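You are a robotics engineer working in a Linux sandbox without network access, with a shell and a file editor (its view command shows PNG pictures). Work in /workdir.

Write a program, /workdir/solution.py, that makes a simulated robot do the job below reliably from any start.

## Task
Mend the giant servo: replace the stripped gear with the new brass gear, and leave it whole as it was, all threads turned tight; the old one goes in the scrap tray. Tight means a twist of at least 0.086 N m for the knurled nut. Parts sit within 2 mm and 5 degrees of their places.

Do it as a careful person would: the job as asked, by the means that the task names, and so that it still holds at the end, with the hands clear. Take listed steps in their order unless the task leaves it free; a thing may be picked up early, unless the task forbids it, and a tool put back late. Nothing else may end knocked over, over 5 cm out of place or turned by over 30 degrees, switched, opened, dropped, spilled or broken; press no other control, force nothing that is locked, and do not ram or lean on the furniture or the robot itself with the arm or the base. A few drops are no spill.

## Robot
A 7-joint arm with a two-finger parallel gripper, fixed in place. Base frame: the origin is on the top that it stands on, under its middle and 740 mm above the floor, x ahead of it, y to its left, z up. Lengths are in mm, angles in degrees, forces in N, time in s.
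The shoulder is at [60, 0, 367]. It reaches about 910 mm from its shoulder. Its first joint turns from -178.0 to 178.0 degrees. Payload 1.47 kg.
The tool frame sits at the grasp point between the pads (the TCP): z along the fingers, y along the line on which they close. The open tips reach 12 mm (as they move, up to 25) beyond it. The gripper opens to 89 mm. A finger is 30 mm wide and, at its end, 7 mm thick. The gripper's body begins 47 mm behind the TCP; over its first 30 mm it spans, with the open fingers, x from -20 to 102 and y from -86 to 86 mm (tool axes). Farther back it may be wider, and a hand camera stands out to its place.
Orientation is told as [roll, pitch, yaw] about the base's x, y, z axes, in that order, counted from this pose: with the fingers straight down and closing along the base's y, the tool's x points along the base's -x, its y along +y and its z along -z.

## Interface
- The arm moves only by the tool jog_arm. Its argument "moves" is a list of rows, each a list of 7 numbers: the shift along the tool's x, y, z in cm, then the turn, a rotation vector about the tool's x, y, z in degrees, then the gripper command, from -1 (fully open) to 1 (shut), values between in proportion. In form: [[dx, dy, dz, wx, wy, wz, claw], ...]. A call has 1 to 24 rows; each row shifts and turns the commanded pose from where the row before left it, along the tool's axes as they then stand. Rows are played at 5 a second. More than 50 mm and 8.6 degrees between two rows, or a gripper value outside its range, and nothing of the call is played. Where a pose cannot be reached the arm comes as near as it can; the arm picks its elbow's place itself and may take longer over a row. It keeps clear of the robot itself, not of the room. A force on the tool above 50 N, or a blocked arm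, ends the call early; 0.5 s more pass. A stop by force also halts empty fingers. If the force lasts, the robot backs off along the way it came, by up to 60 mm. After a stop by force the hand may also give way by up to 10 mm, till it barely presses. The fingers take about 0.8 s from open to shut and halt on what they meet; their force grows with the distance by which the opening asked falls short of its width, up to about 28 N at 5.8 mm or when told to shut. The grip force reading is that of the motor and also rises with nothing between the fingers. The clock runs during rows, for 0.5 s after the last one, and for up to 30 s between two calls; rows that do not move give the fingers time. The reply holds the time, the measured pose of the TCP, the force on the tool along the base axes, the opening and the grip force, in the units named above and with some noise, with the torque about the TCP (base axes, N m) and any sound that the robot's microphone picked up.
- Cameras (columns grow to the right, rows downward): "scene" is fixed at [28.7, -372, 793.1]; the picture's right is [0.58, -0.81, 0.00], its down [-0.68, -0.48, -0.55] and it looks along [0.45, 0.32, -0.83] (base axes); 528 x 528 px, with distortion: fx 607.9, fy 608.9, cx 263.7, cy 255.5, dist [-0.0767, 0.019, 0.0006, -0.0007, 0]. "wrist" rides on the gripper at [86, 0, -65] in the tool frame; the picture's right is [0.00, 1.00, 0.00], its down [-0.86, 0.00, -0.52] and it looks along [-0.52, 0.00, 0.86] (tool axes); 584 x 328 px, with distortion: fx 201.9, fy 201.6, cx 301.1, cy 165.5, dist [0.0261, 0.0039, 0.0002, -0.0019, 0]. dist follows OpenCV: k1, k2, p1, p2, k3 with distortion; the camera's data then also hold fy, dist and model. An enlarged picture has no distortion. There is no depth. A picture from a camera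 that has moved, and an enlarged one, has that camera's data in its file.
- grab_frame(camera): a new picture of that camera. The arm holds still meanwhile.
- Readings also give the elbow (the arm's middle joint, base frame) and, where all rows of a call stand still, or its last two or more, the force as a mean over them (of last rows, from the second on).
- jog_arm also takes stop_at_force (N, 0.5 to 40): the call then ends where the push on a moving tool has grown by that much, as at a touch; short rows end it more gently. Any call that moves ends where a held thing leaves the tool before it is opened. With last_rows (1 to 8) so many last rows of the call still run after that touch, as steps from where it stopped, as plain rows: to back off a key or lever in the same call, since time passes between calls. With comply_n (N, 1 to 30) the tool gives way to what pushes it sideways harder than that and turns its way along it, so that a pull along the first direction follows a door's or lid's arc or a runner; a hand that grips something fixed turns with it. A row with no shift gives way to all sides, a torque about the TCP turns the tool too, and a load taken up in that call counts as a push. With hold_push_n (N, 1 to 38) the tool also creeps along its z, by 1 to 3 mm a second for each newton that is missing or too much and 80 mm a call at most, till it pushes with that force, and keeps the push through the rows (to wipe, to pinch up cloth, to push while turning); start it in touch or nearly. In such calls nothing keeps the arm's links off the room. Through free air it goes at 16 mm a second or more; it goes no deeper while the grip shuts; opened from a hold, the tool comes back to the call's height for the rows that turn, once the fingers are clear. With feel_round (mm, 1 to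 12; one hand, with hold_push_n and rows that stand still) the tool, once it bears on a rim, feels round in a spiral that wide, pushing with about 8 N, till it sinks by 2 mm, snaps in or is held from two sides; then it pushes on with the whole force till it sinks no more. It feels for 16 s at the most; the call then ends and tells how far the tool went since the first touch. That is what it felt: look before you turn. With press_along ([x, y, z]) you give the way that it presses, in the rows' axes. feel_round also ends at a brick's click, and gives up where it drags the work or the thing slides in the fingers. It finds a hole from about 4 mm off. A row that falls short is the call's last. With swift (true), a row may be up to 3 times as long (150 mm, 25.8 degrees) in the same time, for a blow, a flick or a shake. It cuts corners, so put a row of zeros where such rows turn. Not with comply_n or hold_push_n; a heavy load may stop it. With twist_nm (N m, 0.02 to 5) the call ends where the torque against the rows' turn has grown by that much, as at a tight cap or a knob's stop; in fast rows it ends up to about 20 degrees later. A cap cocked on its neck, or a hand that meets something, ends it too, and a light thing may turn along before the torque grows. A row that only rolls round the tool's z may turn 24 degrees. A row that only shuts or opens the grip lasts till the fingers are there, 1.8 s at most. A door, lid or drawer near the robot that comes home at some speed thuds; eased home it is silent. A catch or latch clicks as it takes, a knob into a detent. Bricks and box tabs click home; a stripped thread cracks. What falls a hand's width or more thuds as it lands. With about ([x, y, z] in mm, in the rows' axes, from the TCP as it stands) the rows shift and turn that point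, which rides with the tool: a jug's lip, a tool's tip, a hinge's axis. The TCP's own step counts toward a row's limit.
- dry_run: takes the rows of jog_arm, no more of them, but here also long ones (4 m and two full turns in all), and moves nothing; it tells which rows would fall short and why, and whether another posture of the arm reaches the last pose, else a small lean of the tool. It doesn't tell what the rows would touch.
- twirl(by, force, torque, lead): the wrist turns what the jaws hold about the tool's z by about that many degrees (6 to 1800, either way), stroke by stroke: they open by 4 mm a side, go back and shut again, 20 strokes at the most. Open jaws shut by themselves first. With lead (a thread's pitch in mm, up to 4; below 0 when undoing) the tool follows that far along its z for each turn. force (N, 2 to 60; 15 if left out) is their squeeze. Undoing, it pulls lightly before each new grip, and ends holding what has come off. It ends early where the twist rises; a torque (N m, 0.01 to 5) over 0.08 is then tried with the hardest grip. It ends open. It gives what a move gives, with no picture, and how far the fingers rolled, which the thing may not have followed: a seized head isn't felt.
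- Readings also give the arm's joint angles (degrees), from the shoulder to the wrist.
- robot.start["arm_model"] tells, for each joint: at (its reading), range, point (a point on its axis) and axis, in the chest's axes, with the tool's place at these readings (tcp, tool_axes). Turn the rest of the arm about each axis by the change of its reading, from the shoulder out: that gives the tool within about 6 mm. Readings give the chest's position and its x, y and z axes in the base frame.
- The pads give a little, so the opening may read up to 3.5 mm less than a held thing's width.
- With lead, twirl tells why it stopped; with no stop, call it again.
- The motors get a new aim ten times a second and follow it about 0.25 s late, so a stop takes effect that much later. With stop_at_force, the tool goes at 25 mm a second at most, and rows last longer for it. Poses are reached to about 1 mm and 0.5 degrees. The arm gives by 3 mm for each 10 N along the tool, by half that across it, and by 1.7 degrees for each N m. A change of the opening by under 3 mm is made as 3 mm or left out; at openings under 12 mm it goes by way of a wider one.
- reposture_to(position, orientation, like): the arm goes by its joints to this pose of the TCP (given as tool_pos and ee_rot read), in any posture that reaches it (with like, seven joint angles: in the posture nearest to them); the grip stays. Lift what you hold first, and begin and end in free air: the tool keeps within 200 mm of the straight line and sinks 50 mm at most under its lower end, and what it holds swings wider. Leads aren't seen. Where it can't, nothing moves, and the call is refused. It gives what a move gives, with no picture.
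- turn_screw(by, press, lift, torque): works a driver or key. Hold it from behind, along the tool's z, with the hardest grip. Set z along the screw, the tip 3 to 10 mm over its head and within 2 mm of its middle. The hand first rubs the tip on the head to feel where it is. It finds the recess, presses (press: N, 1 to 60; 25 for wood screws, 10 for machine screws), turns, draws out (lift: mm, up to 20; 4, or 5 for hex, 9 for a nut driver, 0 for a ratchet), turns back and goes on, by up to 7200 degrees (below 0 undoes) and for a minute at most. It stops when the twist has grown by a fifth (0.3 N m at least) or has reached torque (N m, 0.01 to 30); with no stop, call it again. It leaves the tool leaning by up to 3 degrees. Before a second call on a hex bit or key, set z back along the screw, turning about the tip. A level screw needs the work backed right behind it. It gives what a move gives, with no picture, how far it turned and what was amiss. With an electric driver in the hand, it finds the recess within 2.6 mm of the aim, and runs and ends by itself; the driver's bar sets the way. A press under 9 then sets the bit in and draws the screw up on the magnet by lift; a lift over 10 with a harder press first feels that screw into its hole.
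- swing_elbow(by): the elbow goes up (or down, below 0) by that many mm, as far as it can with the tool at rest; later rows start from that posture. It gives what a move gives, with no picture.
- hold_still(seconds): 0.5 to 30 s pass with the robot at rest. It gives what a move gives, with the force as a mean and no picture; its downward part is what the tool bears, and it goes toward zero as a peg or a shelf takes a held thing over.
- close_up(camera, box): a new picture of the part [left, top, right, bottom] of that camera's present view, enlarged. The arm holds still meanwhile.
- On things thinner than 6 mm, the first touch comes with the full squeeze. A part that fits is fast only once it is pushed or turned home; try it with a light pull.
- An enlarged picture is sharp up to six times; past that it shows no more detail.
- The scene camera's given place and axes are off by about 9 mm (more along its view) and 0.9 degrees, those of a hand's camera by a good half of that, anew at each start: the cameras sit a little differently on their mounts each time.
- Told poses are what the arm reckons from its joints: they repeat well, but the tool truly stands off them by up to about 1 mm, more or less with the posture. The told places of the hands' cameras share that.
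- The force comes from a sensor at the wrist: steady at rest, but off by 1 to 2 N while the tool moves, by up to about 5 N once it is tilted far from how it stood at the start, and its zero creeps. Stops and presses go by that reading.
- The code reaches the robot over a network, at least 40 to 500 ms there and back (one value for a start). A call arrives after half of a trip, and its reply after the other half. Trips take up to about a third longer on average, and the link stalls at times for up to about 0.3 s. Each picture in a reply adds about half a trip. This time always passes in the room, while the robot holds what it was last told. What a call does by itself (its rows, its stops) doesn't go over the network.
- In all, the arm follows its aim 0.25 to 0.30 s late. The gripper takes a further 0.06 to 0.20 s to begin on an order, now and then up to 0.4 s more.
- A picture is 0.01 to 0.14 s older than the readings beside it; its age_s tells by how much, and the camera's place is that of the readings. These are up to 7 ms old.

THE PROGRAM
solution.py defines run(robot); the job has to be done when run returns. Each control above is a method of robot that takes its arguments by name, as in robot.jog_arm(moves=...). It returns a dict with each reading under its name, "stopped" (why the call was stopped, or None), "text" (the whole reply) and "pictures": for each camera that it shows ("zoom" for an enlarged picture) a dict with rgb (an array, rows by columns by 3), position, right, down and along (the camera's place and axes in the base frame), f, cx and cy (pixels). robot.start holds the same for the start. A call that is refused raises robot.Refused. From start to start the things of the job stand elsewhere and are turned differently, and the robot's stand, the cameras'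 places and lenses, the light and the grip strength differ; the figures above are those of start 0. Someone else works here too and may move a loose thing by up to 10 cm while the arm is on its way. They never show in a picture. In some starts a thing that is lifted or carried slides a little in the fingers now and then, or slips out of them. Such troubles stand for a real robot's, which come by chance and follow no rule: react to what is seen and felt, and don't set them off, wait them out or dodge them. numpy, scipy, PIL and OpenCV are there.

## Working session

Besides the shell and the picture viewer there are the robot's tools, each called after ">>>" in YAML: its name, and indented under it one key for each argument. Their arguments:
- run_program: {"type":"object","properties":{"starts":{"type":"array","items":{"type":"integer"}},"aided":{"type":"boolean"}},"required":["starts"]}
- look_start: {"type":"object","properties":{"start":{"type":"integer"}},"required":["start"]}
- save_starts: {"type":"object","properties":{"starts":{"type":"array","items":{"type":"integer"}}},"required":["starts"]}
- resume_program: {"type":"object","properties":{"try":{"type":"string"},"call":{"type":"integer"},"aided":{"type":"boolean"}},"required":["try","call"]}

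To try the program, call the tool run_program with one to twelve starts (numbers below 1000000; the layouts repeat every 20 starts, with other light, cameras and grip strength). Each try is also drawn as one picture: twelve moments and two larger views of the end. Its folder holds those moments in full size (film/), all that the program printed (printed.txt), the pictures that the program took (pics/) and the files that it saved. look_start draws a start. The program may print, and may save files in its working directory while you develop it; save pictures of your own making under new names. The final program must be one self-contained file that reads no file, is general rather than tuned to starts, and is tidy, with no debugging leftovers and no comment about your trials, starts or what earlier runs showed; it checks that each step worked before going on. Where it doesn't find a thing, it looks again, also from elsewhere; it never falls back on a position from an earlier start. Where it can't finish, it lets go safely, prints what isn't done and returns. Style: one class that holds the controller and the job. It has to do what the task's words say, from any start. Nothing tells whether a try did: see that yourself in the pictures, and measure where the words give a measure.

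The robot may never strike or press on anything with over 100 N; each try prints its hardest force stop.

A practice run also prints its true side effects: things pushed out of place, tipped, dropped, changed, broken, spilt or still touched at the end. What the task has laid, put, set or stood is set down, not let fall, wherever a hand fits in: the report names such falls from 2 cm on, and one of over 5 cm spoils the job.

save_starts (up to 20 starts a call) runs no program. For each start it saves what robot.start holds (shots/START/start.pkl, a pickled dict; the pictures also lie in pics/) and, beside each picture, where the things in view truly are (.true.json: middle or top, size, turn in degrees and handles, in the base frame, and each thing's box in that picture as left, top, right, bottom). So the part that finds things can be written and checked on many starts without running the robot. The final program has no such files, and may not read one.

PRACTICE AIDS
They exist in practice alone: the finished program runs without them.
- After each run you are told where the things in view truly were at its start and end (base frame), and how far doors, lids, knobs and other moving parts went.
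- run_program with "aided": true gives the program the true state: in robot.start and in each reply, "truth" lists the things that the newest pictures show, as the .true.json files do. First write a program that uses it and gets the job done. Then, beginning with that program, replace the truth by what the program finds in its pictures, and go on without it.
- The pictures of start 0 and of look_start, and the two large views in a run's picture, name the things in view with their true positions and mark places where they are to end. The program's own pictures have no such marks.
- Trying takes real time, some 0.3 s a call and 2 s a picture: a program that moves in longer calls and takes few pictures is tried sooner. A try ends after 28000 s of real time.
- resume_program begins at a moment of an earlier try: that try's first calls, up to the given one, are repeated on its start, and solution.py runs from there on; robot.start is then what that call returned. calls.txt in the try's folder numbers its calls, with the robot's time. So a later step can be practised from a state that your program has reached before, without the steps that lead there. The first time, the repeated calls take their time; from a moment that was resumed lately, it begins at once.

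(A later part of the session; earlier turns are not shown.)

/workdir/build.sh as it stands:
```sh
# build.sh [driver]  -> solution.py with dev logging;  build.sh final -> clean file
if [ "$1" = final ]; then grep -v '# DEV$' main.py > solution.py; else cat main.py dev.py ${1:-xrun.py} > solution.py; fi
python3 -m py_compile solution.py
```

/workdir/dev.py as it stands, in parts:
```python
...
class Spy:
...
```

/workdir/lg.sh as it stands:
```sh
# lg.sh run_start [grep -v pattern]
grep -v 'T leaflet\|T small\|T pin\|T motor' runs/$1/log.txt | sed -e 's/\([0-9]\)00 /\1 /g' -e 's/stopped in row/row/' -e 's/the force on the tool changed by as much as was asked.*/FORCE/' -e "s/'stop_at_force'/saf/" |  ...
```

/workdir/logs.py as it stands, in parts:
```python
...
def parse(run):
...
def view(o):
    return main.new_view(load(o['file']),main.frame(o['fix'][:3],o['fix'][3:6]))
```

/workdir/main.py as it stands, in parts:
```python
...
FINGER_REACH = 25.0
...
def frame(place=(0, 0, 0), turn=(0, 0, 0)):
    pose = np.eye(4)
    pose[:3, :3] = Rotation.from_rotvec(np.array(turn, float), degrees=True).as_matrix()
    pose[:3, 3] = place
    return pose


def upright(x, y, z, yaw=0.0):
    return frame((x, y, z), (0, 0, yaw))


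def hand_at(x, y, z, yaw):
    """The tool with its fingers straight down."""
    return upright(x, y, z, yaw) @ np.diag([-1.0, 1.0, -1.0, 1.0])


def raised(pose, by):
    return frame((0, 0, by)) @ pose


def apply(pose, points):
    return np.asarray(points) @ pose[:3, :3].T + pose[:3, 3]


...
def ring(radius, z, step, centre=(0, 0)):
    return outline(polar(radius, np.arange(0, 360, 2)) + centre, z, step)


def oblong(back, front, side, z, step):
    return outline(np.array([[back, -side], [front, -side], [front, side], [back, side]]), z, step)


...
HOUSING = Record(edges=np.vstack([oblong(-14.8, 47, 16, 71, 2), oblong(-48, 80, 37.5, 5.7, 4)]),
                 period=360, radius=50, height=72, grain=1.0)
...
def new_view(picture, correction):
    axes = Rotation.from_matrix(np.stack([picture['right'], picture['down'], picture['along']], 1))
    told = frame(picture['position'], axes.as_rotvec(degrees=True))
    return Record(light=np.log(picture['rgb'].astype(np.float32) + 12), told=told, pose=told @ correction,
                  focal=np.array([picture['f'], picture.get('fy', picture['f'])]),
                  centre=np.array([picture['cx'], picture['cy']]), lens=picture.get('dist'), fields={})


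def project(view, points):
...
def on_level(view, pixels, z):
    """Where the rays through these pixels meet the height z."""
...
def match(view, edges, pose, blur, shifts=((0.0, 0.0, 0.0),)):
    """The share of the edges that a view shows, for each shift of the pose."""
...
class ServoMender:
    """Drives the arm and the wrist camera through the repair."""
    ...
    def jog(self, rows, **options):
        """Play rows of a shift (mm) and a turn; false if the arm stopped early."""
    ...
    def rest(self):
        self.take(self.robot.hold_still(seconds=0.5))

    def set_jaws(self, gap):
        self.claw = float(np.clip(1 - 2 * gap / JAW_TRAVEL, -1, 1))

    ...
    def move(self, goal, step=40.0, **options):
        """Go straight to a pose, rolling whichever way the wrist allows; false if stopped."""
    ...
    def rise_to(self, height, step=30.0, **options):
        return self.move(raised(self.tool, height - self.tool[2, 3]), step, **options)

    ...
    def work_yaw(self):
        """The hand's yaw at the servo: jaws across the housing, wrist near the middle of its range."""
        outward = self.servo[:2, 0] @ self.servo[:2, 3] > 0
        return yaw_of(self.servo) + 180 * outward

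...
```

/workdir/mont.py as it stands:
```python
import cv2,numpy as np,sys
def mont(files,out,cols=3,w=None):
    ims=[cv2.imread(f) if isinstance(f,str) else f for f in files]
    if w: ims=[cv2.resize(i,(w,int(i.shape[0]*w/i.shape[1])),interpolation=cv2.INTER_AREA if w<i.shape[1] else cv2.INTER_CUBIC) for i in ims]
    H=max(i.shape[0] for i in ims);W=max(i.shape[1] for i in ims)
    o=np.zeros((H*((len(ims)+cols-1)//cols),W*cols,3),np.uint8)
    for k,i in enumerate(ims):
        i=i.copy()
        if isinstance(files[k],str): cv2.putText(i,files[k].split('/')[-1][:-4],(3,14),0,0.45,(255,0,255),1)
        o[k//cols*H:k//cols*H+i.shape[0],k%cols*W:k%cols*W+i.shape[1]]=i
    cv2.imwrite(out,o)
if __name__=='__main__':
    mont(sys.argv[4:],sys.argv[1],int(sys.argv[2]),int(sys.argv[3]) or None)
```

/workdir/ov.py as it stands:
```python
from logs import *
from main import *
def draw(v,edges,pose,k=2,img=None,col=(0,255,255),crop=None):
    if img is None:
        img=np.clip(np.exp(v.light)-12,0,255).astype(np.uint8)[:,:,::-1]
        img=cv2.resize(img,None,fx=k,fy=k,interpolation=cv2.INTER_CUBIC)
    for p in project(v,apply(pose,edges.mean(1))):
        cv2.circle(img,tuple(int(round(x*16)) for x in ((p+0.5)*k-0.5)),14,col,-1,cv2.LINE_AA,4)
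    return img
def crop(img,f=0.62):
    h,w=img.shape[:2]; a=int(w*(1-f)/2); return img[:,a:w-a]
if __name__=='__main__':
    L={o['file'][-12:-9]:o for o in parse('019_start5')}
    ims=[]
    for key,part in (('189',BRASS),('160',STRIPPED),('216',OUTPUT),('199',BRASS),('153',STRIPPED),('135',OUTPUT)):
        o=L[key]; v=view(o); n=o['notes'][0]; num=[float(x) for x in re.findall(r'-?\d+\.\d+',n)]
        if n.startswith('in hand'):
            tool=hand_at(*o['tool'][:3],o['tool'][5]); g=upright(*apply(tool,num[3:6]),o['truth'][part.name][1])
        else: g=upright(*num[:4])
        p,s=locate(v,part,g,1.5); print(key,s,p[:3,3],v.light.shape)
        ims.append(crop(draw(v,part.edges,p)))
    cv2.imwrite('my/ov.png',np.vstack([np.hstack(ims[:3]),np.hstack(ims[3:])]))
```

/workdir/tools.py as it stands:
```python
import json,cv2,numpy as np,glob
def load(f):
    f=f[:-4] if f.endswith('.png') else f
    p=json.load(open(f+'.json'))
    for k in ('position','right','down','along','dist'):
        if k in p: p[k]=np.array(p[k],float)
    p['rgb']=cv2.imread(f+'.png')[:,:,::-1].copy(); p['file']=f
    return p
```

```bash
cd /workdir && cat runs/023_start4/printed.txt | cut -c1-200
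```

```text
first 6.2 [-100.4, -8.9, 103.3, 152.5, 19.3, 26.7, -14.3] 655.0 [413.8, -1.8, 135.4] [ 4.1343e+02 -3.3000e-01]
swing 8.4 [-100.4, -8.9, 103.3, 152.5, 19.3, 26.7, -14.3] 655.0 [413.9, -1.8, 135.4] [ 4.1343e+02 -3.2000e-01]
roll  11.3 [-91.7, -30.0, 97.5, 149.1, 51.7, 39.0, 62.4] 616.9 [414.1, -2.3, 134.7] [ 4.1444e+02 -1.9000e-01]
swing 13.8 [-98.0, -11.5, 101.6, 152.1, 24.6, 27.7, 81.8] 652.1 [413.3, -2.3, 135.0] [ 4.1465e+02 -1.2000e-01]
back  18.1 [-113.3, -4.9, 114.6, 152.5, 10.3, 26.0, -7.9] 657.1 [414.5, -2.0, 134.9] [ 4.1385e+02 -3.8000e-01]
swing 20.2 [-113.3, -4.9, 114.6, 152.5, 10.3, 26.0, -7.9] 657.1 [414.5, -2.0, 134.9] [ 4.1385e+02 -3.7000e-01]
roll  23.1 [-123.4, -3.2, 124.2, 152.7, 6.1, 25.6, -104.7] 658.0 [414.2, -1.7, 135.2] [414.82  -1.74]
swing 25.2 [-123.4, -3.2, 124.2, 152.7, 6.1, 25.6, -104.7] 658.0 [414.2, -1.7, 135.2] [414.8   -1.73]
back  29.5 [-116.0, -4.2, 117.1, 152.6, 9.0, 25.9, -6.7] 658.0 [414.4, -1.7, 135.2] [413.68  -0.56]
swing 31.7 [-116.0, -4.2, 117.1, 152.6, 9.0, 25.9, -6.7] 658.0 [414.4, -1.7, 135.2] [413.67  -0.56]
back  40.3 [-112.6, -4.9, 114.0, 152.7, 10.8, 25.5, -8.4] 657.0 [415.0, -2.2, 135.0] [413.77  -0.49]
swing 42.5 [-112.6, -4.9, 114.0, 152.7, 10.8, 25.5, -8.4] 657.0 [415.0, -2.2, 135.0] [413.79  -0.52]
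back  51.0 [-135.5, -3.2, 136.0, 152.4, 5.3, 25.9, -4.1] 658.1 [414.4, -1.8, 133.9] [413.68  -0.66]
swing 53.2 [-135.5, -3.2, 136.0, 152.4, 5.3, 25.9, -4.1] 657.0 [414.4, -1.8, 133.9] [413.65  -0.67]
time: 53.2
tool_pos: [414.4, -1.8, 133.9]
ee_rot: [-0.1, -0.5, 179.8]
wrist_force: [0.0, 0.2, 0.0]
mean force: [0.01, 0.17, -0.06]
wrist_torque: [-0.03, 0.0, 0.0]
finger_gap: 88.7
finger_force: 0.0
joint angles: [-135.5, -3.2, 136.0, 152.4, 5.3, 25.9, -4.1]
elbow: [124.1, 12.2, 657.0]
chest position: [-0.2, 0.2, 367.1]
chest axes: [[1.0, 0.0, 0.0], [0.0, 1.0, 0.0], [0.0, 0.0, 1.0]]
down 56.3 [-93.5, -24.6, 99.1, 149.6, 45.1, 35.3, -32.9] 630.0 [414.3, -1.8, 134.1] [ 4.1357e+02 -1.9000e-01]
down 58.6 [-91.3, -35.7, 97.0, 148.0, 57.0, 43.6, -41.0] 601.1 [414.1, -1.9, 133.9] [ 4.1344e+02 -1.6000e-01]
swing 61.4 [-105.7, -7.7, 108.1, 152.3, 16.4, 26.4, -12.2] 654.9 [414.1, -2.3, 133.9] [ 4.1367e+02 -2.8000e-01]
```

```bash
cd /workdir && cat > t17.py <<'EOF'
from ov import *
ims=[]
for run in ('022_start4','022_start11','022_start2','022_start13'):
    o=[o for o in parse(run) if o['notes'] and o['notes'][0].startswith('servo ')][0]
    v=view(o); s=o['servo']; yaw=o['truth']['gear cover'][1]
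    g=upright(s[0],s[1],0,yaw)
    ims.append(draw(v,HOUSING.edges,g)[:,170:-170])
cv2.imwrite('my/ov.png',np.vstack([np.hstack(ims[:2]),np.hstack(ims[2:])]))
EOF
python3 t17.py
```

```text
(no output)
```

View /workdir/my/ov.png

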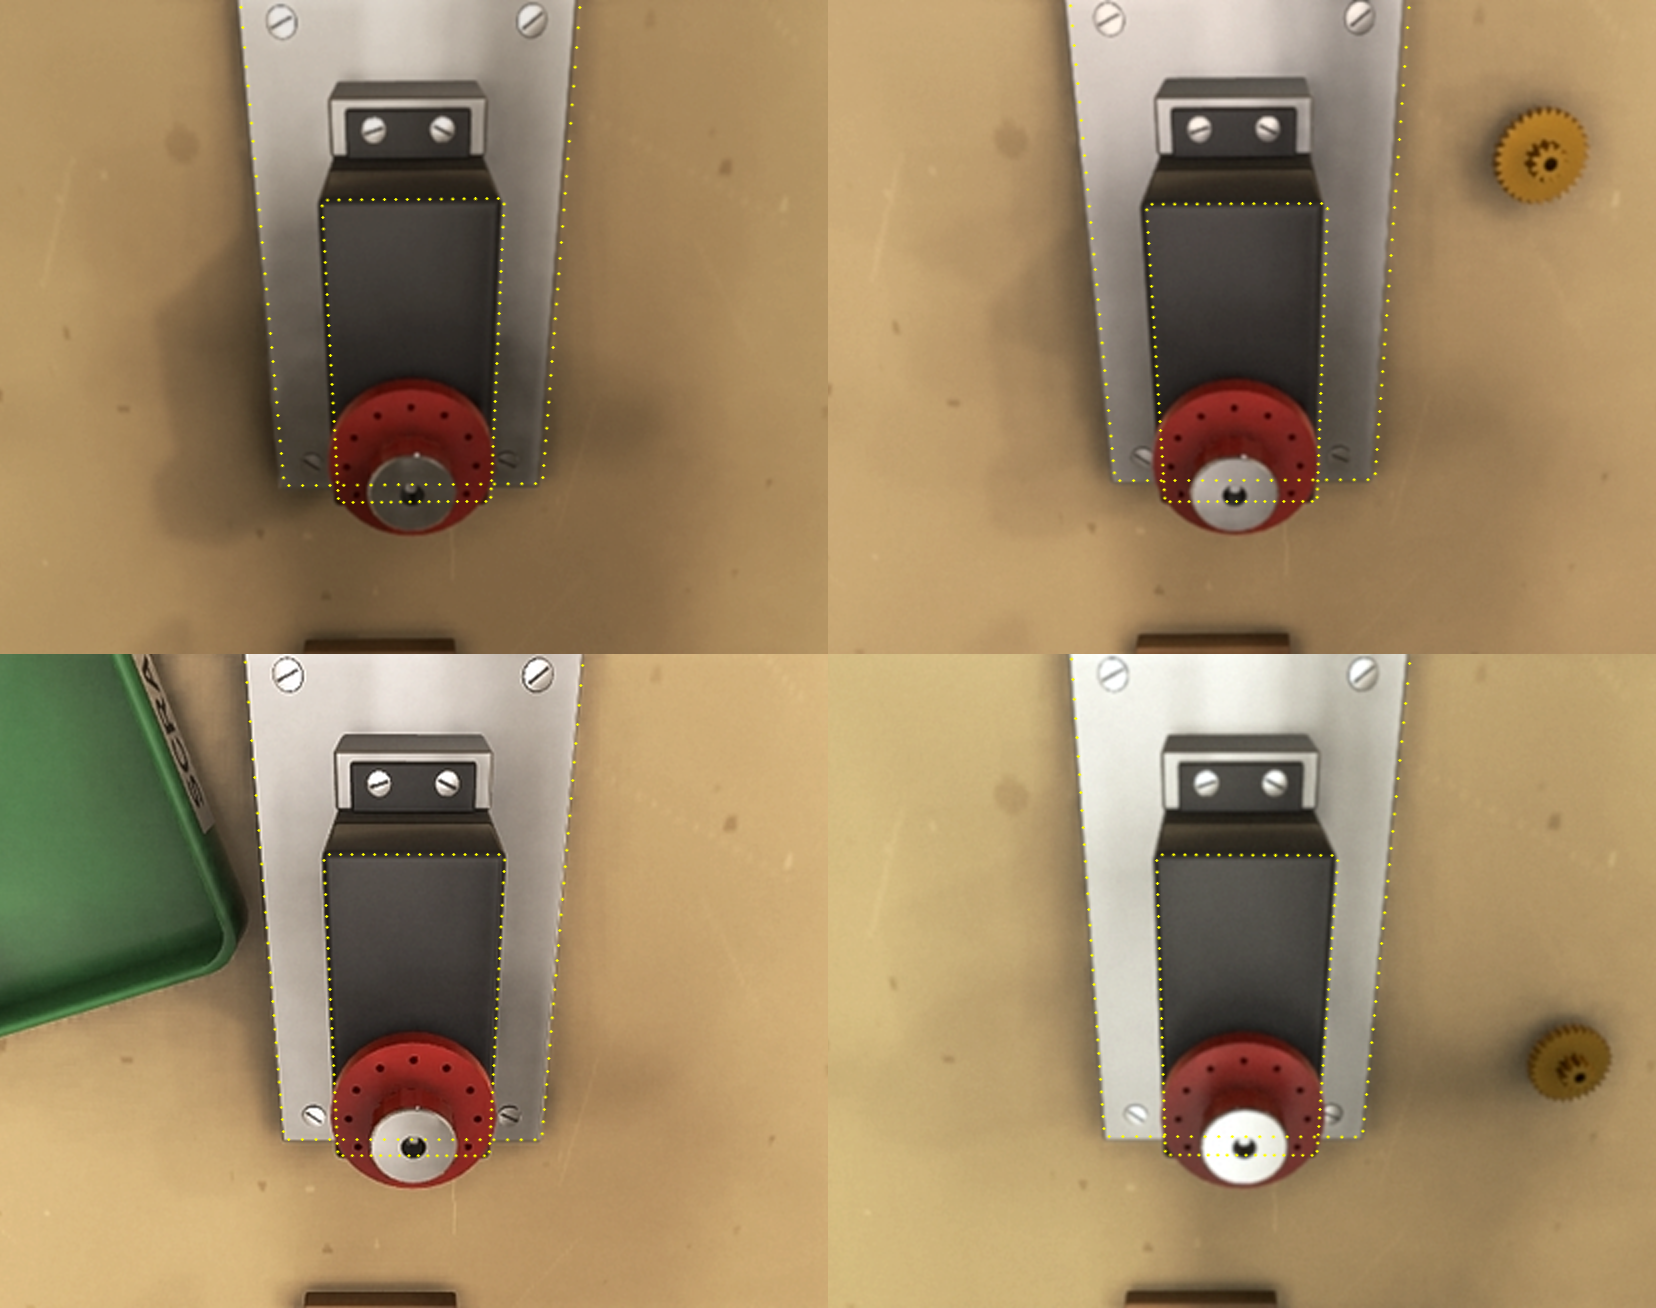

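```bash
cd /workdir && cat > t18.py <<'EOF'
from ov import *
V=[]
for s in (1,2,5,6,8,9,11,13,14,18,19):
    L=parse(f'022_start{s}')
    for key in ('servo ','housing'):
        o=[o for o in L if o['notes'] and o['notes'][0].startswith(key)][0]
        v=view(o); p=o['servo']; yaw=[x for x in L if 'gear cover' in x['truth']][0]['truth']['gear cover'][1]
        V.append((v,upright(p[0],p[1],0,yaw),key))
v,g,_=V[2]
# pixel guesses from the picture (2x, cropped by 170, lower-left tile)
for z in (30,33,36,39):
    for name,px in (('tab',[(351,762-656),(477,762-656),(477,812-656)]),('screws',[(378,783-656),(447,783-656)])):
        px=(np.array(px)+[170,0])/2
        print(z,name,np.round(apply(inv(g),on_level(v,px,z))[:,:2],1).tolist())
def shape(q):
    x0,x1,hy,z,sx,sy,sr,sz=q
    return np.vstack([oblong(x0,x1,hy,z,1)]+[ring(sr,sz,0.8,(sx,k*sy)) for k in (-1,1)])
for z in np.arange(26,44,1.5):
    px=(np.array([(351,762-656),(477,812-656),(378,783-656),(447,783-656)])+[170,0])/2
    a=apply(inv(g),on_level(v,px,z))
    q=[a[1,0],a[0,0],abs(a[0,1]-a[1,1])/2,z,a[2,0],abs(a[2,1]-a[3,1])/2,2.6,z+0.5]
    print(z,np.round(q,1),[round(float(np.mean([match(v_,shape(q),g_,2.0)[0] for v_,g_,k in V if k==key])),3) for key in ('servo ','housing')])
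EOF
python3 t18.py
```

```text
30 tab [[56.9, 13.0], [56.9, -13.4], [47.0, -13.8]]
30 screws [[52.8, 7.4], [52.8, -7.2]]
33 tab [[57.3, 12.8], [57.3, -13.2], [47.5, -13.6]]
33 screws [[53.3, 7.3], [53.3, -7.1]]
36 tab [[57.7, 12.6], [57.7, -13.0], [48.1, -13.3]]
36 screws [[53.7, 7.2], [53.7, -7.0]]
39 tab [[58.1, 12.4], [58.1, -12.8], [48.6, -13.1]]
39 screws [[54.2, 7.1], [54.2, -6.9]]
26.0 [46.3 56.4 13.6 26.  52.2  7.4  2.6 26.5] [0.868, 0.01]
27.5 [46.5 56.6 13.5 27.5 52.4  7.4  2.6 28. ] [0.871, 0.008]
29.0 [46.8 56.8 13.4 29.  52.7  7.3  2.6 29.5] [0.873, 0.009]
30.5 [47.1 57.  13.3 30.5 52.9  7.3  2.6 31. ] [0.878, 0.016]
32.0 [47.3 57.2 13.2 32.  53.1  7.2  2.6 32.5] [0.88, 0.032]
33.5 [47.6 57.4 13.1 33.5 53.3  7.2  2.6 34. ] [0.871, 0.06]
35.0 [47.9 57.6 13.1 35.  53.6  7.1  2.6 35.5] [0.872, 0.093]
36.5 [48.2 57.7 13.  36.5 53.8  7.1  2.6 37. ] [0.876, 0.127]
38.0 [48.4 57.9 12.9 38.  54.   7.   2.6 38.5] [0.881, 0.155]
39.5 [48.7 58.1 12.8 39.5 54.2  7.   2.6 40. ] [0.881, 0.176]
41.0 [49.  58.3 12.7 41.  54.5  6.9  2.6 41.5] [0.875, 0.188]
42.5 [49.2 58.5 12.6 42.5 54.7  6.9  2.6 43. ] [0.874, 0.192]
```

```bash
cd /workdir && cat >> t18.py <<'EOF'
W=[]
import json
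for s in (1,2,5,6,8,9,11,13,14,18,19):
    L=parse(f'022_start{s}'); o=L[0]; p=o['servo']; yaw=[x for x in L if 'gear cover' in x['truth']][0]['truth']['gear cover'][1]
    for f in sorted(glob.glob(f'runs/022_start{s}/pics/*wrist.png'))[4:]:
        w=new_view(load(f),frame(o['fix'][:3],o['fix'][3:6])); g_=upright(p[0],p[1],0,yaw)
        t=apply(g_,(54,0,40)); px=project(w,t)
        if 30<px[0]<550 and 10<px[1]<200 and 50<norm((w.pose[:3,3]-t)[:2])<170 and w.pose[2,3]<220 and (w.pose[:3,3]-t)@g_[:3,0]>0: W.append((w,g_))
print(len(W))
for z in np.arange(36,48,1.):
    px=(np.array([(351,762-656),(477,812-656),(378,783-656),(447,783-656)])+[170,0])/2
    a=apply(inv(g),on_level(v,px,z))
    q=[a[1,0],a[0,0],abs(a[0,1]-a[1,1])/2,z,a[2,0],abs(a[2,1]-a[3,1])/2,2.6,z+0.5]
    print(z,np.round(q,1),round(float(np.mean([match(w,shape(q),g_,1.0)[0] for w,g_ in W])),3))
EOF
python3 t18.py | tail -13
```

```text
39
36.0 [48.1 57.7 13.  36.  53.7  7.1  2.6 36.5] 0.48
37.0 [48.2 57.8 12.9 37.  53.9  7.1  2.6 37.5] 0.396
38.0 [48.4 57.9 12.9 38.  54.   7.   2.6 38.5] 0.292
39.0 [48.6 58.1 12.8 39.  54.2  7.   2.6 39.5] 0.203
40.0 [48.8 58.2 12.7 40.  54.3  6.9  2.6 40.5] 0.136
41.0 [49.  58.3 12.7 41.  54.5  6.9  2.6 41.5] 0.091
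42.0 [49.1 58.5 12.6 42.  54.6  6.9  2.6 42.5] 0.064
43.0 [49.3 58.6 12.5 43.  54.8  6.8  2.6 43.5] 0.057
44.0 [49.5 58.7 12.5 44.  54.9  6.8  2.6 44.5] 0.068
45.0 [49.7 58.9 12.4 45.  55.1  6.8  2.6 45.5] 0.091
46.0 [49.8 59.  12.3 46.  55.2  6.7  2.6 46.5] 0.118
47.0 [50.  59.1 12.3 47.  55.4  6.7  2.6 47.5] 0.135
```

```bash
cd /workdir && sed -i 's/for z in np.arange(36,48,1.):/for z in np.arange(29,38,1.):/' t18.py && cat >> t18.py <<'EOF'
from scipy.optimize import minimize
A=[(v_,g_,2.0) for v_,g_,k in V if k=='servo ']+[(w,g_,1.0) for w,g_ in W]
r=minimize(lambda q:-np.mean([match(w,shape(q),g_,b)[0] for w,g_,b in A]),[47.6,57.4,13.1,33.5,53.3,7.2,2.6,34],method='Powell',options=dict(xtol=0.02,ftol=1e-3))
print(np.round(r.x,2),r.fun)
EOF
python3 t18.py | tail -11
```

```text
39
29.0 [46.8 56.8 13.4 29.  52.7  7.3  2.6 29.5] 0.263
30.0 [47.  56.9 13.4 30.  52.8  7.3  2.6 30.5] 0.308
31.0 [47.2 57.  13.3 31.  53.   7.3  2.6 31.5] 0.363
32.0 [47.3 57.2 13.2 32.  53.1  7.2  2.6 32.5] 0.429
33.0 [47.5 57.3 13.2 33.  53.3  7.2  2.6 33.5] 0.483
34.0 [47.7 57.4 13.1 34.  53.4  7.2  2.6 34.5] 0.522
35.0 [47.9 57.6 13.1 35.  53.6  7.1  2.6 35.5] 0.522
36.0 [48.1 57.7 13.  36.  53.7  7.1  2.6 36.5] 0.48
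37.0 [48.2 57.8 12.9 37.  53.9  7.1  2.6 37.5] 0.396
[47.15 57.57 12.92 33.72 53.49  7.08  2.35 35.4 ] -0.6282588777002878
```

```bash
cd /workdir && bash lg.sh 022_start9 170 | awk '/=== pick stripped/{c++} c==1' | grep -v '  T \|grab' | sed -n '12,40p'; python3 - <<'EOF'
from logs import *
import subprocess
L=[o for o in parse('022_start9') if o['notes'] and o['notes'][0].startswith('find stripped')]
print([(o['file'][-12:],o['notes'][0][-6:]) for o in L[:8]])
subprocess.run(['python3','mont.py','my/m.png','2','700']+[o['file'] for o in L[:2]])
EOF
```

```text
in hand stripped gear was [-0.66, 0.0, 28.6] now [-1.94, 0.21, 28.59] yaw -0.746 0.890 full [-1.24, 0.21, 27.94] [-0.02, -0.13, -0.06] 0.894
    #147 216.8 jog 6  [401.7, 22.5, 136.4] [0.1, 0.3, -135.6] F [0.2, -0.3, 0.1] Tz 0.0 gap 18.5 23.4 J7 -40.4   
tray [431.46 50.48 4.00 | -0.0 t0.0] [429.96 46.73 4.00 | 180.0 t0.0]
    #149 220.9 jog 17  [429.8, 46.7, 134.8] [0.1, 0.1, 89.4] F [-0.1, -0.1, 0.0] Tz 0.0 gap 18.5 23.3 J7 92.5   
    #150 225.5 jog 20 {saf: 4} [429.6, 46.3, 39.0] [0.0, 0.1, 89.4] F [0.3, -0.3, -0.3] Tz 0.0 gap 18.5 23.0 J7 72.1   
    #151 228.2 jog 10 {saf: 2.5} [430.3, 46.5, 27.1] [0.0, 0.1, 89.4] F [0.3, -0.4, 0.4] Tz -0.010 gap 18.5 23.2 J7 70.5  row 10: FORCE
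set down [430.72 48.57 -1.50 | -78.7 t0.7]
    #152 229.3 jog 1  [430.2, 47.1, 28.5] [-0.1, 0.0, 89.4] F [0.26, -0.36, 2.35] Tz -0.010 gap 32.0 0.1 J7 70.4   
    #153 230.7 jog 4  [428.6, 45.9, 133.5] [0.0, 0.1, 89.4] F [0.4, -0.2, -0.2] Tz 0.0 gap 32.0 0.0 J7 91.9   
    #154 232.5 jog 6  [430.9, 48.4, 135.5] [0.3, -0.2, 134.5] F [0.5, -0.5, 0.0] Tz 0.0 gap 32.0 0.2 J7 48.1   
    #155 close_up wrist real 313 
find stripped gear [442.05 47.12 0.00 | -73.9 t0.0] 0.198
    #156 234.7 jog 6  [430.3, 48.4, 299.6] [0.2, -0.1, 134.3] F [0.5, -0.6, -0.4] Tz -0.010 gap 32.0 0.1 J7 61.4   
    #157 236.5 jog 6  [390.4, 48.8, 299.7] [-0.1, 0.1, 179.5] F [0.6, -0.4, -0.5] Tz 0.0 gap 32.0 0.0 J7 23.7   
spots [0.39, 381.96, 18.98] [0.29, 468.96, 80.48] [0.48, 371.46, -113.02] [0.27, 384.96, 80.48] [0.47, 488.46, -114.52] [0.78, 177.96, 132.98]
    #159 238.5 jog 6  [381.6, 18.4, 135.4] [-0.1, -0.2, 134.4] F [0.5, -0.3, -0.4] Tz 0.0 gap 32.0 0.0 J7 52.9   
    #160 close_up wrist real 320 
find stripped gear [376.42 10.40 -0.00 | 5.6 t0.0] 0.227
    #161 240.1 jog 3  [468.3, 81.2, 135.1] [0.0, -0.2, 134.6] F [0.9, -0.5, -0.2] Tz 0.010 gap 32.0 0.1 J7 46.9   
    #162 close_up wrist real 323 
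find stripped gear [464.02 93.06 0.00 | -8.2 t0.0] 0.212
    #163 242.3 jog 6  [370.1, -113.3, 135.4] [0.0, 0.4, 134.7] F [0.6, -0.5, -0.2] Tz 0.0 gap 32.0 0.1 J7 29.7   
    #164 close_up wrist real 326 
find stripped gear [382.75 -125.26 7.00 | -17.5 t0.0] 0.148
    #165 244.6 jog 6  [370.6, -113.2, 300.4] [-0.1, 0.4, 134.6] F [0.5, -0.4, -0.2] Tz 0.0 gap 32.0 0.0 J7 43.3   
    #166 248.6 jog 17  [414.7, -192.2, 299.2] [-0.2, 0.2, -90.4] F [0.2, -0.3, -0.1] Tz -0.010 gap 32.0 0.1 J7 -85.4   
spots [0.46, 489.96, -119.02] [0.4, 369.96, -117.52] [0.43, 369.96, -185.02] [0.72, 708.96, -171.52] [0.38, 489.96, -186.52] [0.44, 693.96, -104.02]
    #168 250.5 jog 5  [489.4, -120.2, 134.7] [0.1, -0.1, -90.7] F [0.3, -0.1, -0.2] Tz 0.0 gap 32.0 0.0 J7 -66.9   
    #169 close_up wrist real 334 
[('184_zoom.png', ' 0.198'), ('190_zoom.png', ' 0.227'), ('192_zoom.png', ' 0.212'), ('194_zoom.png', ' 0.148'), ('199_zoom.png', ' 0.187'), ('202_zoom.png', ' 0.187'), ('207_zoom.png', ' 0.186'), ('209_zoom.png', ' 0.179')]
```

View /workdir/my/m.png

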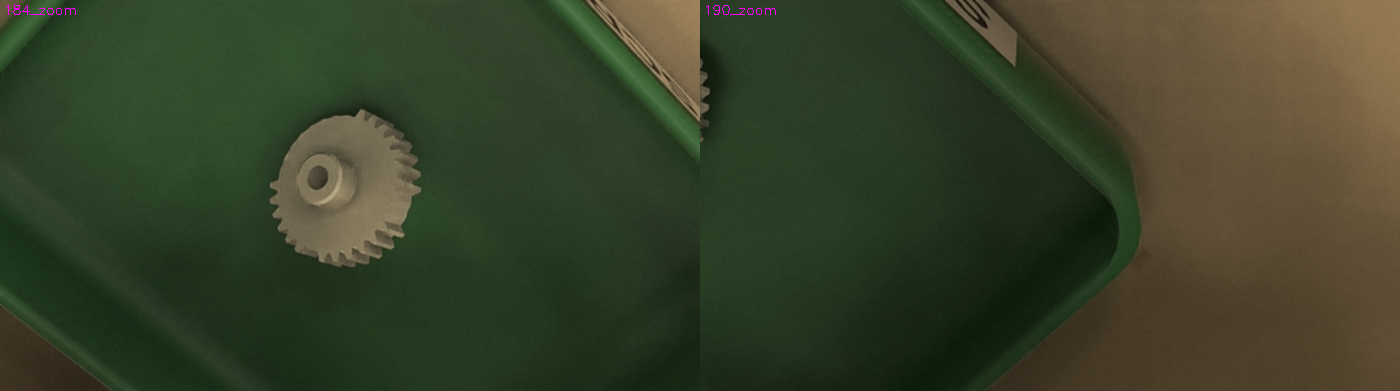

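```bash
cd /workdir && bash lg.sh 022_start9 170 | awk '/=== pick stripped/{c++} c==1' | grep -v 'grab\|close_up' | sed -n '4,32p'
```

```text
on servo stripped gear [432.45 -152.21 49.60 | 11.8 t0.0] 0.619 rel [0.40 -0.01 0.60 | 12.4 t0.0]
    #140 209.8 jog 9 {saf: 4} [431.8, -152.6, 82.4] [0.0, -0.1, 179.3] F [0.1, -0.6, -0.3] Tz 0.0 gap 32.0 0.0 J7 -44.6   
    #141 211.0 jog 3 {saf: 4} [432.3, -152.7, 76.3] [0.0, -0.1, 179.4] F [0.3, -0.4, -0.3] Tz 0.010 gap 32.0 0.1 J7 -45.7   
    #142 212.2 jog 1  [431.9, -152.8, 77.6] [-0.6, 0.4, 179.2] F [-0.04, -0.18, 1.24] Tz -0.060 gap 20.5 28.4 J7 -46.6   
        T stripped gear [431.0, -152.0, 58.0] -1.0 0
    #143 213.6 jog 4  [431.6, -152.2, 98.4] [-0.4, 0.2, 179.4] F [0.3, -0.4, -0.6] Tz 0.0 gap 20.5 28.4 J7 -42.4   
        T stripped gear [431.0, -152.0, 79.0] -1.0 0
    #144 214.6 jog 2  [431.1, -151.8, 133.6] [0.1, 0.2, 179.3] F [0.2, -0.5, -0.4] Tz 0.0 gap 20.5 28.1 J7 -34.0   
        T stripped gear [430.0, -152.0, 114.0] -1.0 1
        T stripped gear [430.0, -152.0, 115.0] -1.0 1
in hand stripped gear was [-0.66, 0.0, 28.6] now [-1.94, 0.21, 28.59] yaw -0.746 0.890 full [-1.24, 0.21, 27.94] [-0.02, -0.13, -0.06] 0.894
        T stripped gear [431.0, -152.0, 115.0] -1.0 1
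    #147 216.8 jog 6  [401.7, 22.5, 136.4] [0.1, 0.3, -135.6] F [0.2, -0.3, 0.1] Tz 0.0 gap 18.5 23.4 J7 -40.4   
        T stripped gear [401.0, 22.0, 157.0] 44.0 0
tray [431.46 50.48 4.00 | -0.0 t0.0] [429.96 46.73 4.00 | 180.0 t0.0]
    #149 220.9 jog 17  [429.8, 46.7, 134.8] [0.1, 0.1, 89.4] F [-0.1, -0.1, 0.0] Tz 0.0 gap 18.5 23.3 J7 92.5   
        T stripped gear [430.0, 48.0, 156.0] -91.0 1
    #150 225.5 jog 20 {saf: 4} [429.6, 46.3, 39.0] [0.0, 0.1, 89.4] F [0.3, -0.3, -0.3] Tz 0.0 gap 18.5 23.0 J7 72.1   
        T stripped gear [429.0, 47.0, 60.0] -90.0 1
    #151 228.2 jog 10 {saf: 2.5} [430.3, 46.5, 27.1] [0.0, 0.1, 89.4] F [0.3, -0.4, 0.4] Tz -0.010 gap 18.5 23.2 J7 70.5  row 10: FORCE
        T stripped gear [430.0, 47.0, 48.0] -90.0 1
        T scrap tray [430.0, 48.0, 12.0] 0.0 0
set down [430.72 48.57 -1.50 | -78.7 t0.7]
    #152 229.3 jog 1  [430.2, 47.1, 28.5] [-0.1, 0.0, 89.4] F [0.26, -0.36, 2.35] Tz -0.010 gap 32.0 0.1 J7 70.4   
        T stripped gear [431.0, 48.0, 12.0] -90.0 133
        T scrap tray [426.0, 48.0, 12.0] 0.0 0
    #153 230.7 jog 4  [428.6, 45.9, 133.5] [0.0, 0.1, 89.4] F [0.4, -0.2, -0.2] Tz 0.0 gap 32.0 0.0 J7 91.9   
        T stripped gear [432.0, 48.0, 12.0] -90.0 133
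        T scrap tray [426.0, 48.0, 13.0] 0.0 0
```

```bash
cd /workdir && bash lg.sh 022_start13 190 | awk '/=== pick gear cover/{c++} c==2' | grep -v 'grab\|close_up' | sed -n '/^aim/,$p' | cut -c1-175 | head -36; grep -c snap runs/022_start13/log.txt;  bash lg.sh 022_start13 190 | grep -B3 -A1 'limit at'
```

```text
aim [-0.31, -0.07, 23.8] yaw 0.154
    #237 400.4 jog 15 {saf: 3} [48.0, -629.8, 77.8] [0.3, 0.0, 90.5] F [0.1, 0.0, -0.1] Tz 0.020 gap 32.6 28.3 J7 9.5  row 15: FORCE
        T gear cover [48.0, -630.0, 63.0] -90.0 1
down [-0.11, -0.47, 3.2]
    #238 401.7 jog 1  [48.0, -629.8, 77.7] [0.3, 0.0, 90.5] F [-0.1, 0.25, -0.16] Tz 0.020 gap 45.2 0.2 J7 9.5   
        T gear cover [48.0, -630.0, 61.0] -90.0 0
    #239 402.8 jog 2  [47.9, -629.2, 122.7] [0.3, 0.1, 90.5] F [-0.5, 0.0, -0.4] Tz 0.020 gap 45.2 0.2 J7 8.5   
on servo gear cover [47.34 -612.63 45.80 | -89.0 t0.0] 0.628 rel [-1.02 -0.21 -0.20 | 0.5 t0.0]
    #241 403.9 jog 1  [48.4, -637.2, 124.8] [-0.2, -0.2, 90.5] F [-0.1, 0.3, -0.2] Tz 0.020 gap 0.0 22.5 J7 7.8   
    #242 405.8 jog 5 {saf: 4} [48.4, -637.7, 102.7] [0.3, 0.0, 90.5] F [-0.3, 0.1, -0.3] Tz 0.020 gap 0.0 22.5 J7 8.4   
    #243 409.5 jog 15 {saf: 22} [48.2, -639.1, 95.6] [0.1, 0.0, 90.4] F [-0.3, 8.1, 16.3] Tz 0.040 gap 0.0 21.8 J7 8.2   
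        T gear cover [48.0, -630.0, 60.0] -90.0 1
    #244 410.5 jog 1  [48.6, -638.4, 112.0] [0.0, 0.3, 90.4] F [-0.1, -0.1, -0.3] Tz 0.020 gap 0.0 22.7 J7 7.9   
        T output gear [48.0, -614.0, 65.0] -118.0 0
        T gear cover [48.0, -630.0, 63.0] -89.0 0
    #245 411.5 jog 1  [47.7, -642.9, 125.9] [0.3, -0.3, 90.4] F [-0.4, 0.0, -0.1] Tz 0.020 gap 0.0 22.7 J7 7.4   
    #246 413.2 jog 5 {saf: 4} [48.9, -644.1, 102.9] [0.1, 0.1, 90.5] F [-0.2, 0.1, 0.1] Tz 0.020 gap 0.0 22.9 J7 8.5   
    #247 416.9 jog 15 {saf: 30} [50.1, -644.5, 97.3] [-0.2, -0.1, 90.5] F [0.9, 12.2, 20.0] Tz 0.0 gap 0.0 22.5 J7 8.3   
        T output gear [48.0, -614.0, 65.0] -116.0 0
        T gear cover [49.0, -631.0, 62.0] -89.0 3
    #248 418.5 jog 1  [49.2, -644.0, 110.9] [-0.2, 0.3, 90.5] F [-0.3, 0.2, -0.2] Tz 0.020 gap 0.0 22.5 J7 8.0   
        T output gear [48.0, -614.0, 65.0] -115.0 0
        T gear cover [48.0, -630.0, 62.0] -90.0 3
    #249 419.4 jog 1  [48.4, -637.6, 124.3] [0.1, -0.2, 90.5] F [-0.4, 0.1, -0.1] Tz 0.020 gap 0.0 23.0 J7 7.9   
    #250 421.1 jog 5 {saf: 4} [48.7, -637.6, 103.4] [0.1, -0.2, 90.5] F [-0.4, 0.0, -0.3] Tz 0.030 gap 0.0 22.8 J7 8.1   
    #251 424.9 jog 16 {saf: 36} [48.5, -639.0, 96.8] [0.0, -0.1, 90.4] F [-0.8, 8.6, 17.7] Tz 0.030 gap 0.0 22.0 J7 8.0   
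        T output gear [48.0, -614.0, 64.0] -115.0 0
        T gear cover [48.0, -631.0, 62.0] -90.0 3
    #252 426.0 jog 1  [48.4, -637.8, 111.2] [-0.1, 0.1, 90.4] F [-0.4, 0.0, -0.5] Tz 0.030 gap 0.0 22.8 J7 7.6   
        T output gear [48.0, -614.0, 65.0] -120.0 0
        T gear cover [48.0, -630.0, 61.0] -91.0 0
SETBACK the gear cover did not snap home
6
    #330 538.0 jog 5 {saf: 4} [47.8, -637.7, 103.2] [0.0, -0.1, 90.6] F [-0.2, 0.2, -0.1] Tz 0.020 gap 0.0 20.7 J7 5.8   
    #331 541.8 jog 16 {saf: 36} [48.6, -639.5, 97.7] [0.0, -0.3, 90.6] F [0.3, 10.3, 19.6] Tz 0.030 gap 0.0 22.1 J7 5.7   
        T gear cover [48.0, -631.0, 63.0] -87.0 2
    #332 542.8 jog 1  [48.2, -638.7, 98.2] [0.1, -0.3, 90.6] F [-0.3, 0.3, 0.3] Tz 0.010 gap 0.0 20.8 J7 5.7  row 1: the force on the tool passed its limit at 50 N (the readings are from aft
        T gear cover [48.0, -630.0, 63.0] -89.0 0
```

```bash
cd /workdir && cat > e5.py <<'EOF'

def bare_mender(robot):
    spy = Spy(robot)
    m = ServoMender.__new__(ServoMender); m.robot = spy; m.claw = 0.0; m.sounds = ''; m.bias = np.eye(4); m.part = None
    m.rest(); m.claw = 1 - 2 * m.reply['finger_gap'] / 89
    return m

def run(robot):
    m = bare_mender(robot)
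    m.servo = upright(48.1, -613.5, 0, -89.5)
    m.set_jaws(19)
    above = hand_at(*apply(m.servo, (16, 0, 72 + FINGER_REACH + 6)), m.work_yaw())
    m.move(raised(above, 22))
    m.move(above, 5, stop_at_force=4)
    m.rise_to(above[2, 3] - 12, 1.5, stop_at_force=3)
    for f in (12, 20, 28, 36):
        m.jog([np.zeros(6)] * 8, hold_push_n=f, comply_n=2)
        if 'snap' in m.sounds: break
    print(m.reply['text'])
    m.rise_to(125, 3)
EOF
bash build.sh e5.py; grep -n '^24[0-2] ' runs/022_start13/calls.txt
```

```text
240:240 402.9 s close_up
241:241 403.9 s jog_arm
242:242 405.8 s jog_arm
```

>>> resume_program:
  try: "022_start13"
  call: 239
  aided: true

```text
start 13: the program ran to its end; ended at 419 s after 8 calls; force stops 0; side effects: none; picture: runs/024_start13/film.png
truly, at the start (base frame, mm): brass gear middle [-45.0, -590.0, 8.0], turned 96.0 degrees; round servo horn middle [48.0, -614.0, 78.0], turned -90.0 degrees; gear cover middle [48.0, -630.0, 60.0], turned -90.0 degrees; knurled nut middle [48.0, -614.0, 87.0], turned -90.0 degrees; scrap tray top [248.0, -630.0, 4.0], turned -90.0 degrees
truly, at the end (base frame, mm): output gear middle [48.0, -614.0, 65.0], turned -129.0 degrees; round servo horn middle [167.0, -508.0, 4.0], turned -90.0 degrees; gear cover middle [48.0, -630.0, 60.0], turned -90.0 degrees; knurled nut middle [167.0, -448.0, 6.0], turned -65.0 degrees; stripped gear middle [249.0, -627.0, 12.0], turned -180.0 degrees; scrap tray top [248.0, -630.0, 4.0], turned -90.0 degrees; scrap tray middle [248.0, -630.0, 13.0], turned -90.0 degrees; pin board middle [58.0, -420.0, 9.0], turned -90.0 degrees; small battery light middle [68.0, -930.0, 50.0], turned 8.0 degrees; leaflet middle [412.0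, -622.0, 133.0], turned -87.0 degrees
time: 416.5
tool_pos: [48.4, -630.7, 95.0]
ee_rot: [-0.1, -0.3, 90.4]
wrist_force: [-0.3, 2.2, 29.0]
mean force: [-0.08, 1.24, 25.68]
wrist_torque: [0.14, -0.06, 0.05]
finger_gap: 23.1
finger_force: 5.5
joint angles: [-103.7, 50.0, 16.4, 84.5, -16.8, 48.2, 8.1]
elbow: [14.0, -252.9, 517.0]
joints allow a turn about the tool's z of: [200.0, -200.0]
chest position: [0.1, 0.0, 367.0]
chest axes: [[1.0, 0.0, 0.0001], [0.0, 1.0, -0.0006], [-0.0001, 0.0006, 1.0]]
heard: snap
```

```bash
cd /workdir && ls && cat build.sh && cat xrun.py && cat dev.py && wc -l main.py
```

```text
__pycache__
build.sh
dev.py
e1.py
e2.py
e3.py
e4.py
e5.py
g1.py
g2.py
last.sh
lg.sh
lib0.py
logs.py
main.py
main_v1.py
main_v2.py
mont.py
my
ov.py
pics
runs
shots
show.py
solution.py
start0
t1.py
t10.py
t11.py
t12.py
t13.py
t14.py
t15.py
t16.py
t17.py
t18.py
t2.py
t3.py
t4.py
t5.py
t6.py
t7.py
t8.py
t9.py
tools.py
v.sh
v0.py
vis.py
x1.py
xrun.py
# build.sh [driver]  -> solution.py with dev logging;  build.sh final -> clean file
if [ "$1" = final ]; then grep -v '# DEV$' main.py > solution.py; else cat main.py dev.py ${1:-xrun.py} > solution.py; fi
python3 -m py_compile solution.py

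def run(robot):
    spy = Spy(robot); m = ServoMender(spy)
    try:
        m.mend(); print('done')
    except RuntimeError as e:
        note('GAVE UP', e); print('gave up', e)


import time as _time
_T0 = _time.time()
def _fmt(a):
    if isinstance(a, np.ndarray) and a.shape == (4, 4):
        return '[%.2f %.2f %.2f | %.1f t%.1f]' % (*a[:3, 3], yaw_of(a), tilt_of(a))
    if isinstance(a, np.ndarray):
        return str(np.round(a, 2).tolist())
    if isinstance(a, (float, np.floating)):
        return '%.3f' % a
    return str(a)
def note(*a):
    with open('log.txt', 'a') as f:
        print(*map(_fmt, a), file=f)
class Spy:
    def __init__(s, r):
        s._r = r; s.start = r.start; s.Refused = r.Refused; s.n = 0; s.truth = {}; s.see(r.start)
    def see(s, r):
        for t in r.get('truth') or []:
            if 'centre' in t:
                k = (t['centre'], t['yaw'], t['tilt'])
                if s.truth.get(t['name'], {}).get('k') != k:
                    note('        T', t['name'], *k)
                s.truth[t['name']] = dict(t, k=k)
    def __getattr__(s, name):
        def call(**kw):
            r = getattr(s._r, name)(**kw); s.n += 1
            if 'tool_pos' in r and name not in ('grab_frame',):
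                ex = {k: v for k, v in r.items() if k in ('heard', 'the tool went since the first touch', 'fingers rolled')}
                o = {k: v for k, v in kw.items() if k != 'moves'}
                note('    #%d' % s.n, r['time'], name[:3], len(kw.get('moves', ())), o or '', r['tool_pos'], r['ee_rot'], 'F', r.get('mean force', r['wrist_force']), 'Tz', r['wrist_torque'][2],
                     'gap', r['finger_gap'], r['finger_force'], 'J7', r['joint angles'][6], ex or '', (r['stopped'] or '')[:110], 'SHORT' if 'short' in r['text'] else '')
            else:
                note('    #%d' % s.n, name, kw.get('camera', ''), 'real %.0f' % (_time.time() - _T0), r['text'][:300] if name == 'dry_run' else '')
            s.see(r)
            return r
        return call
919 main.py
```

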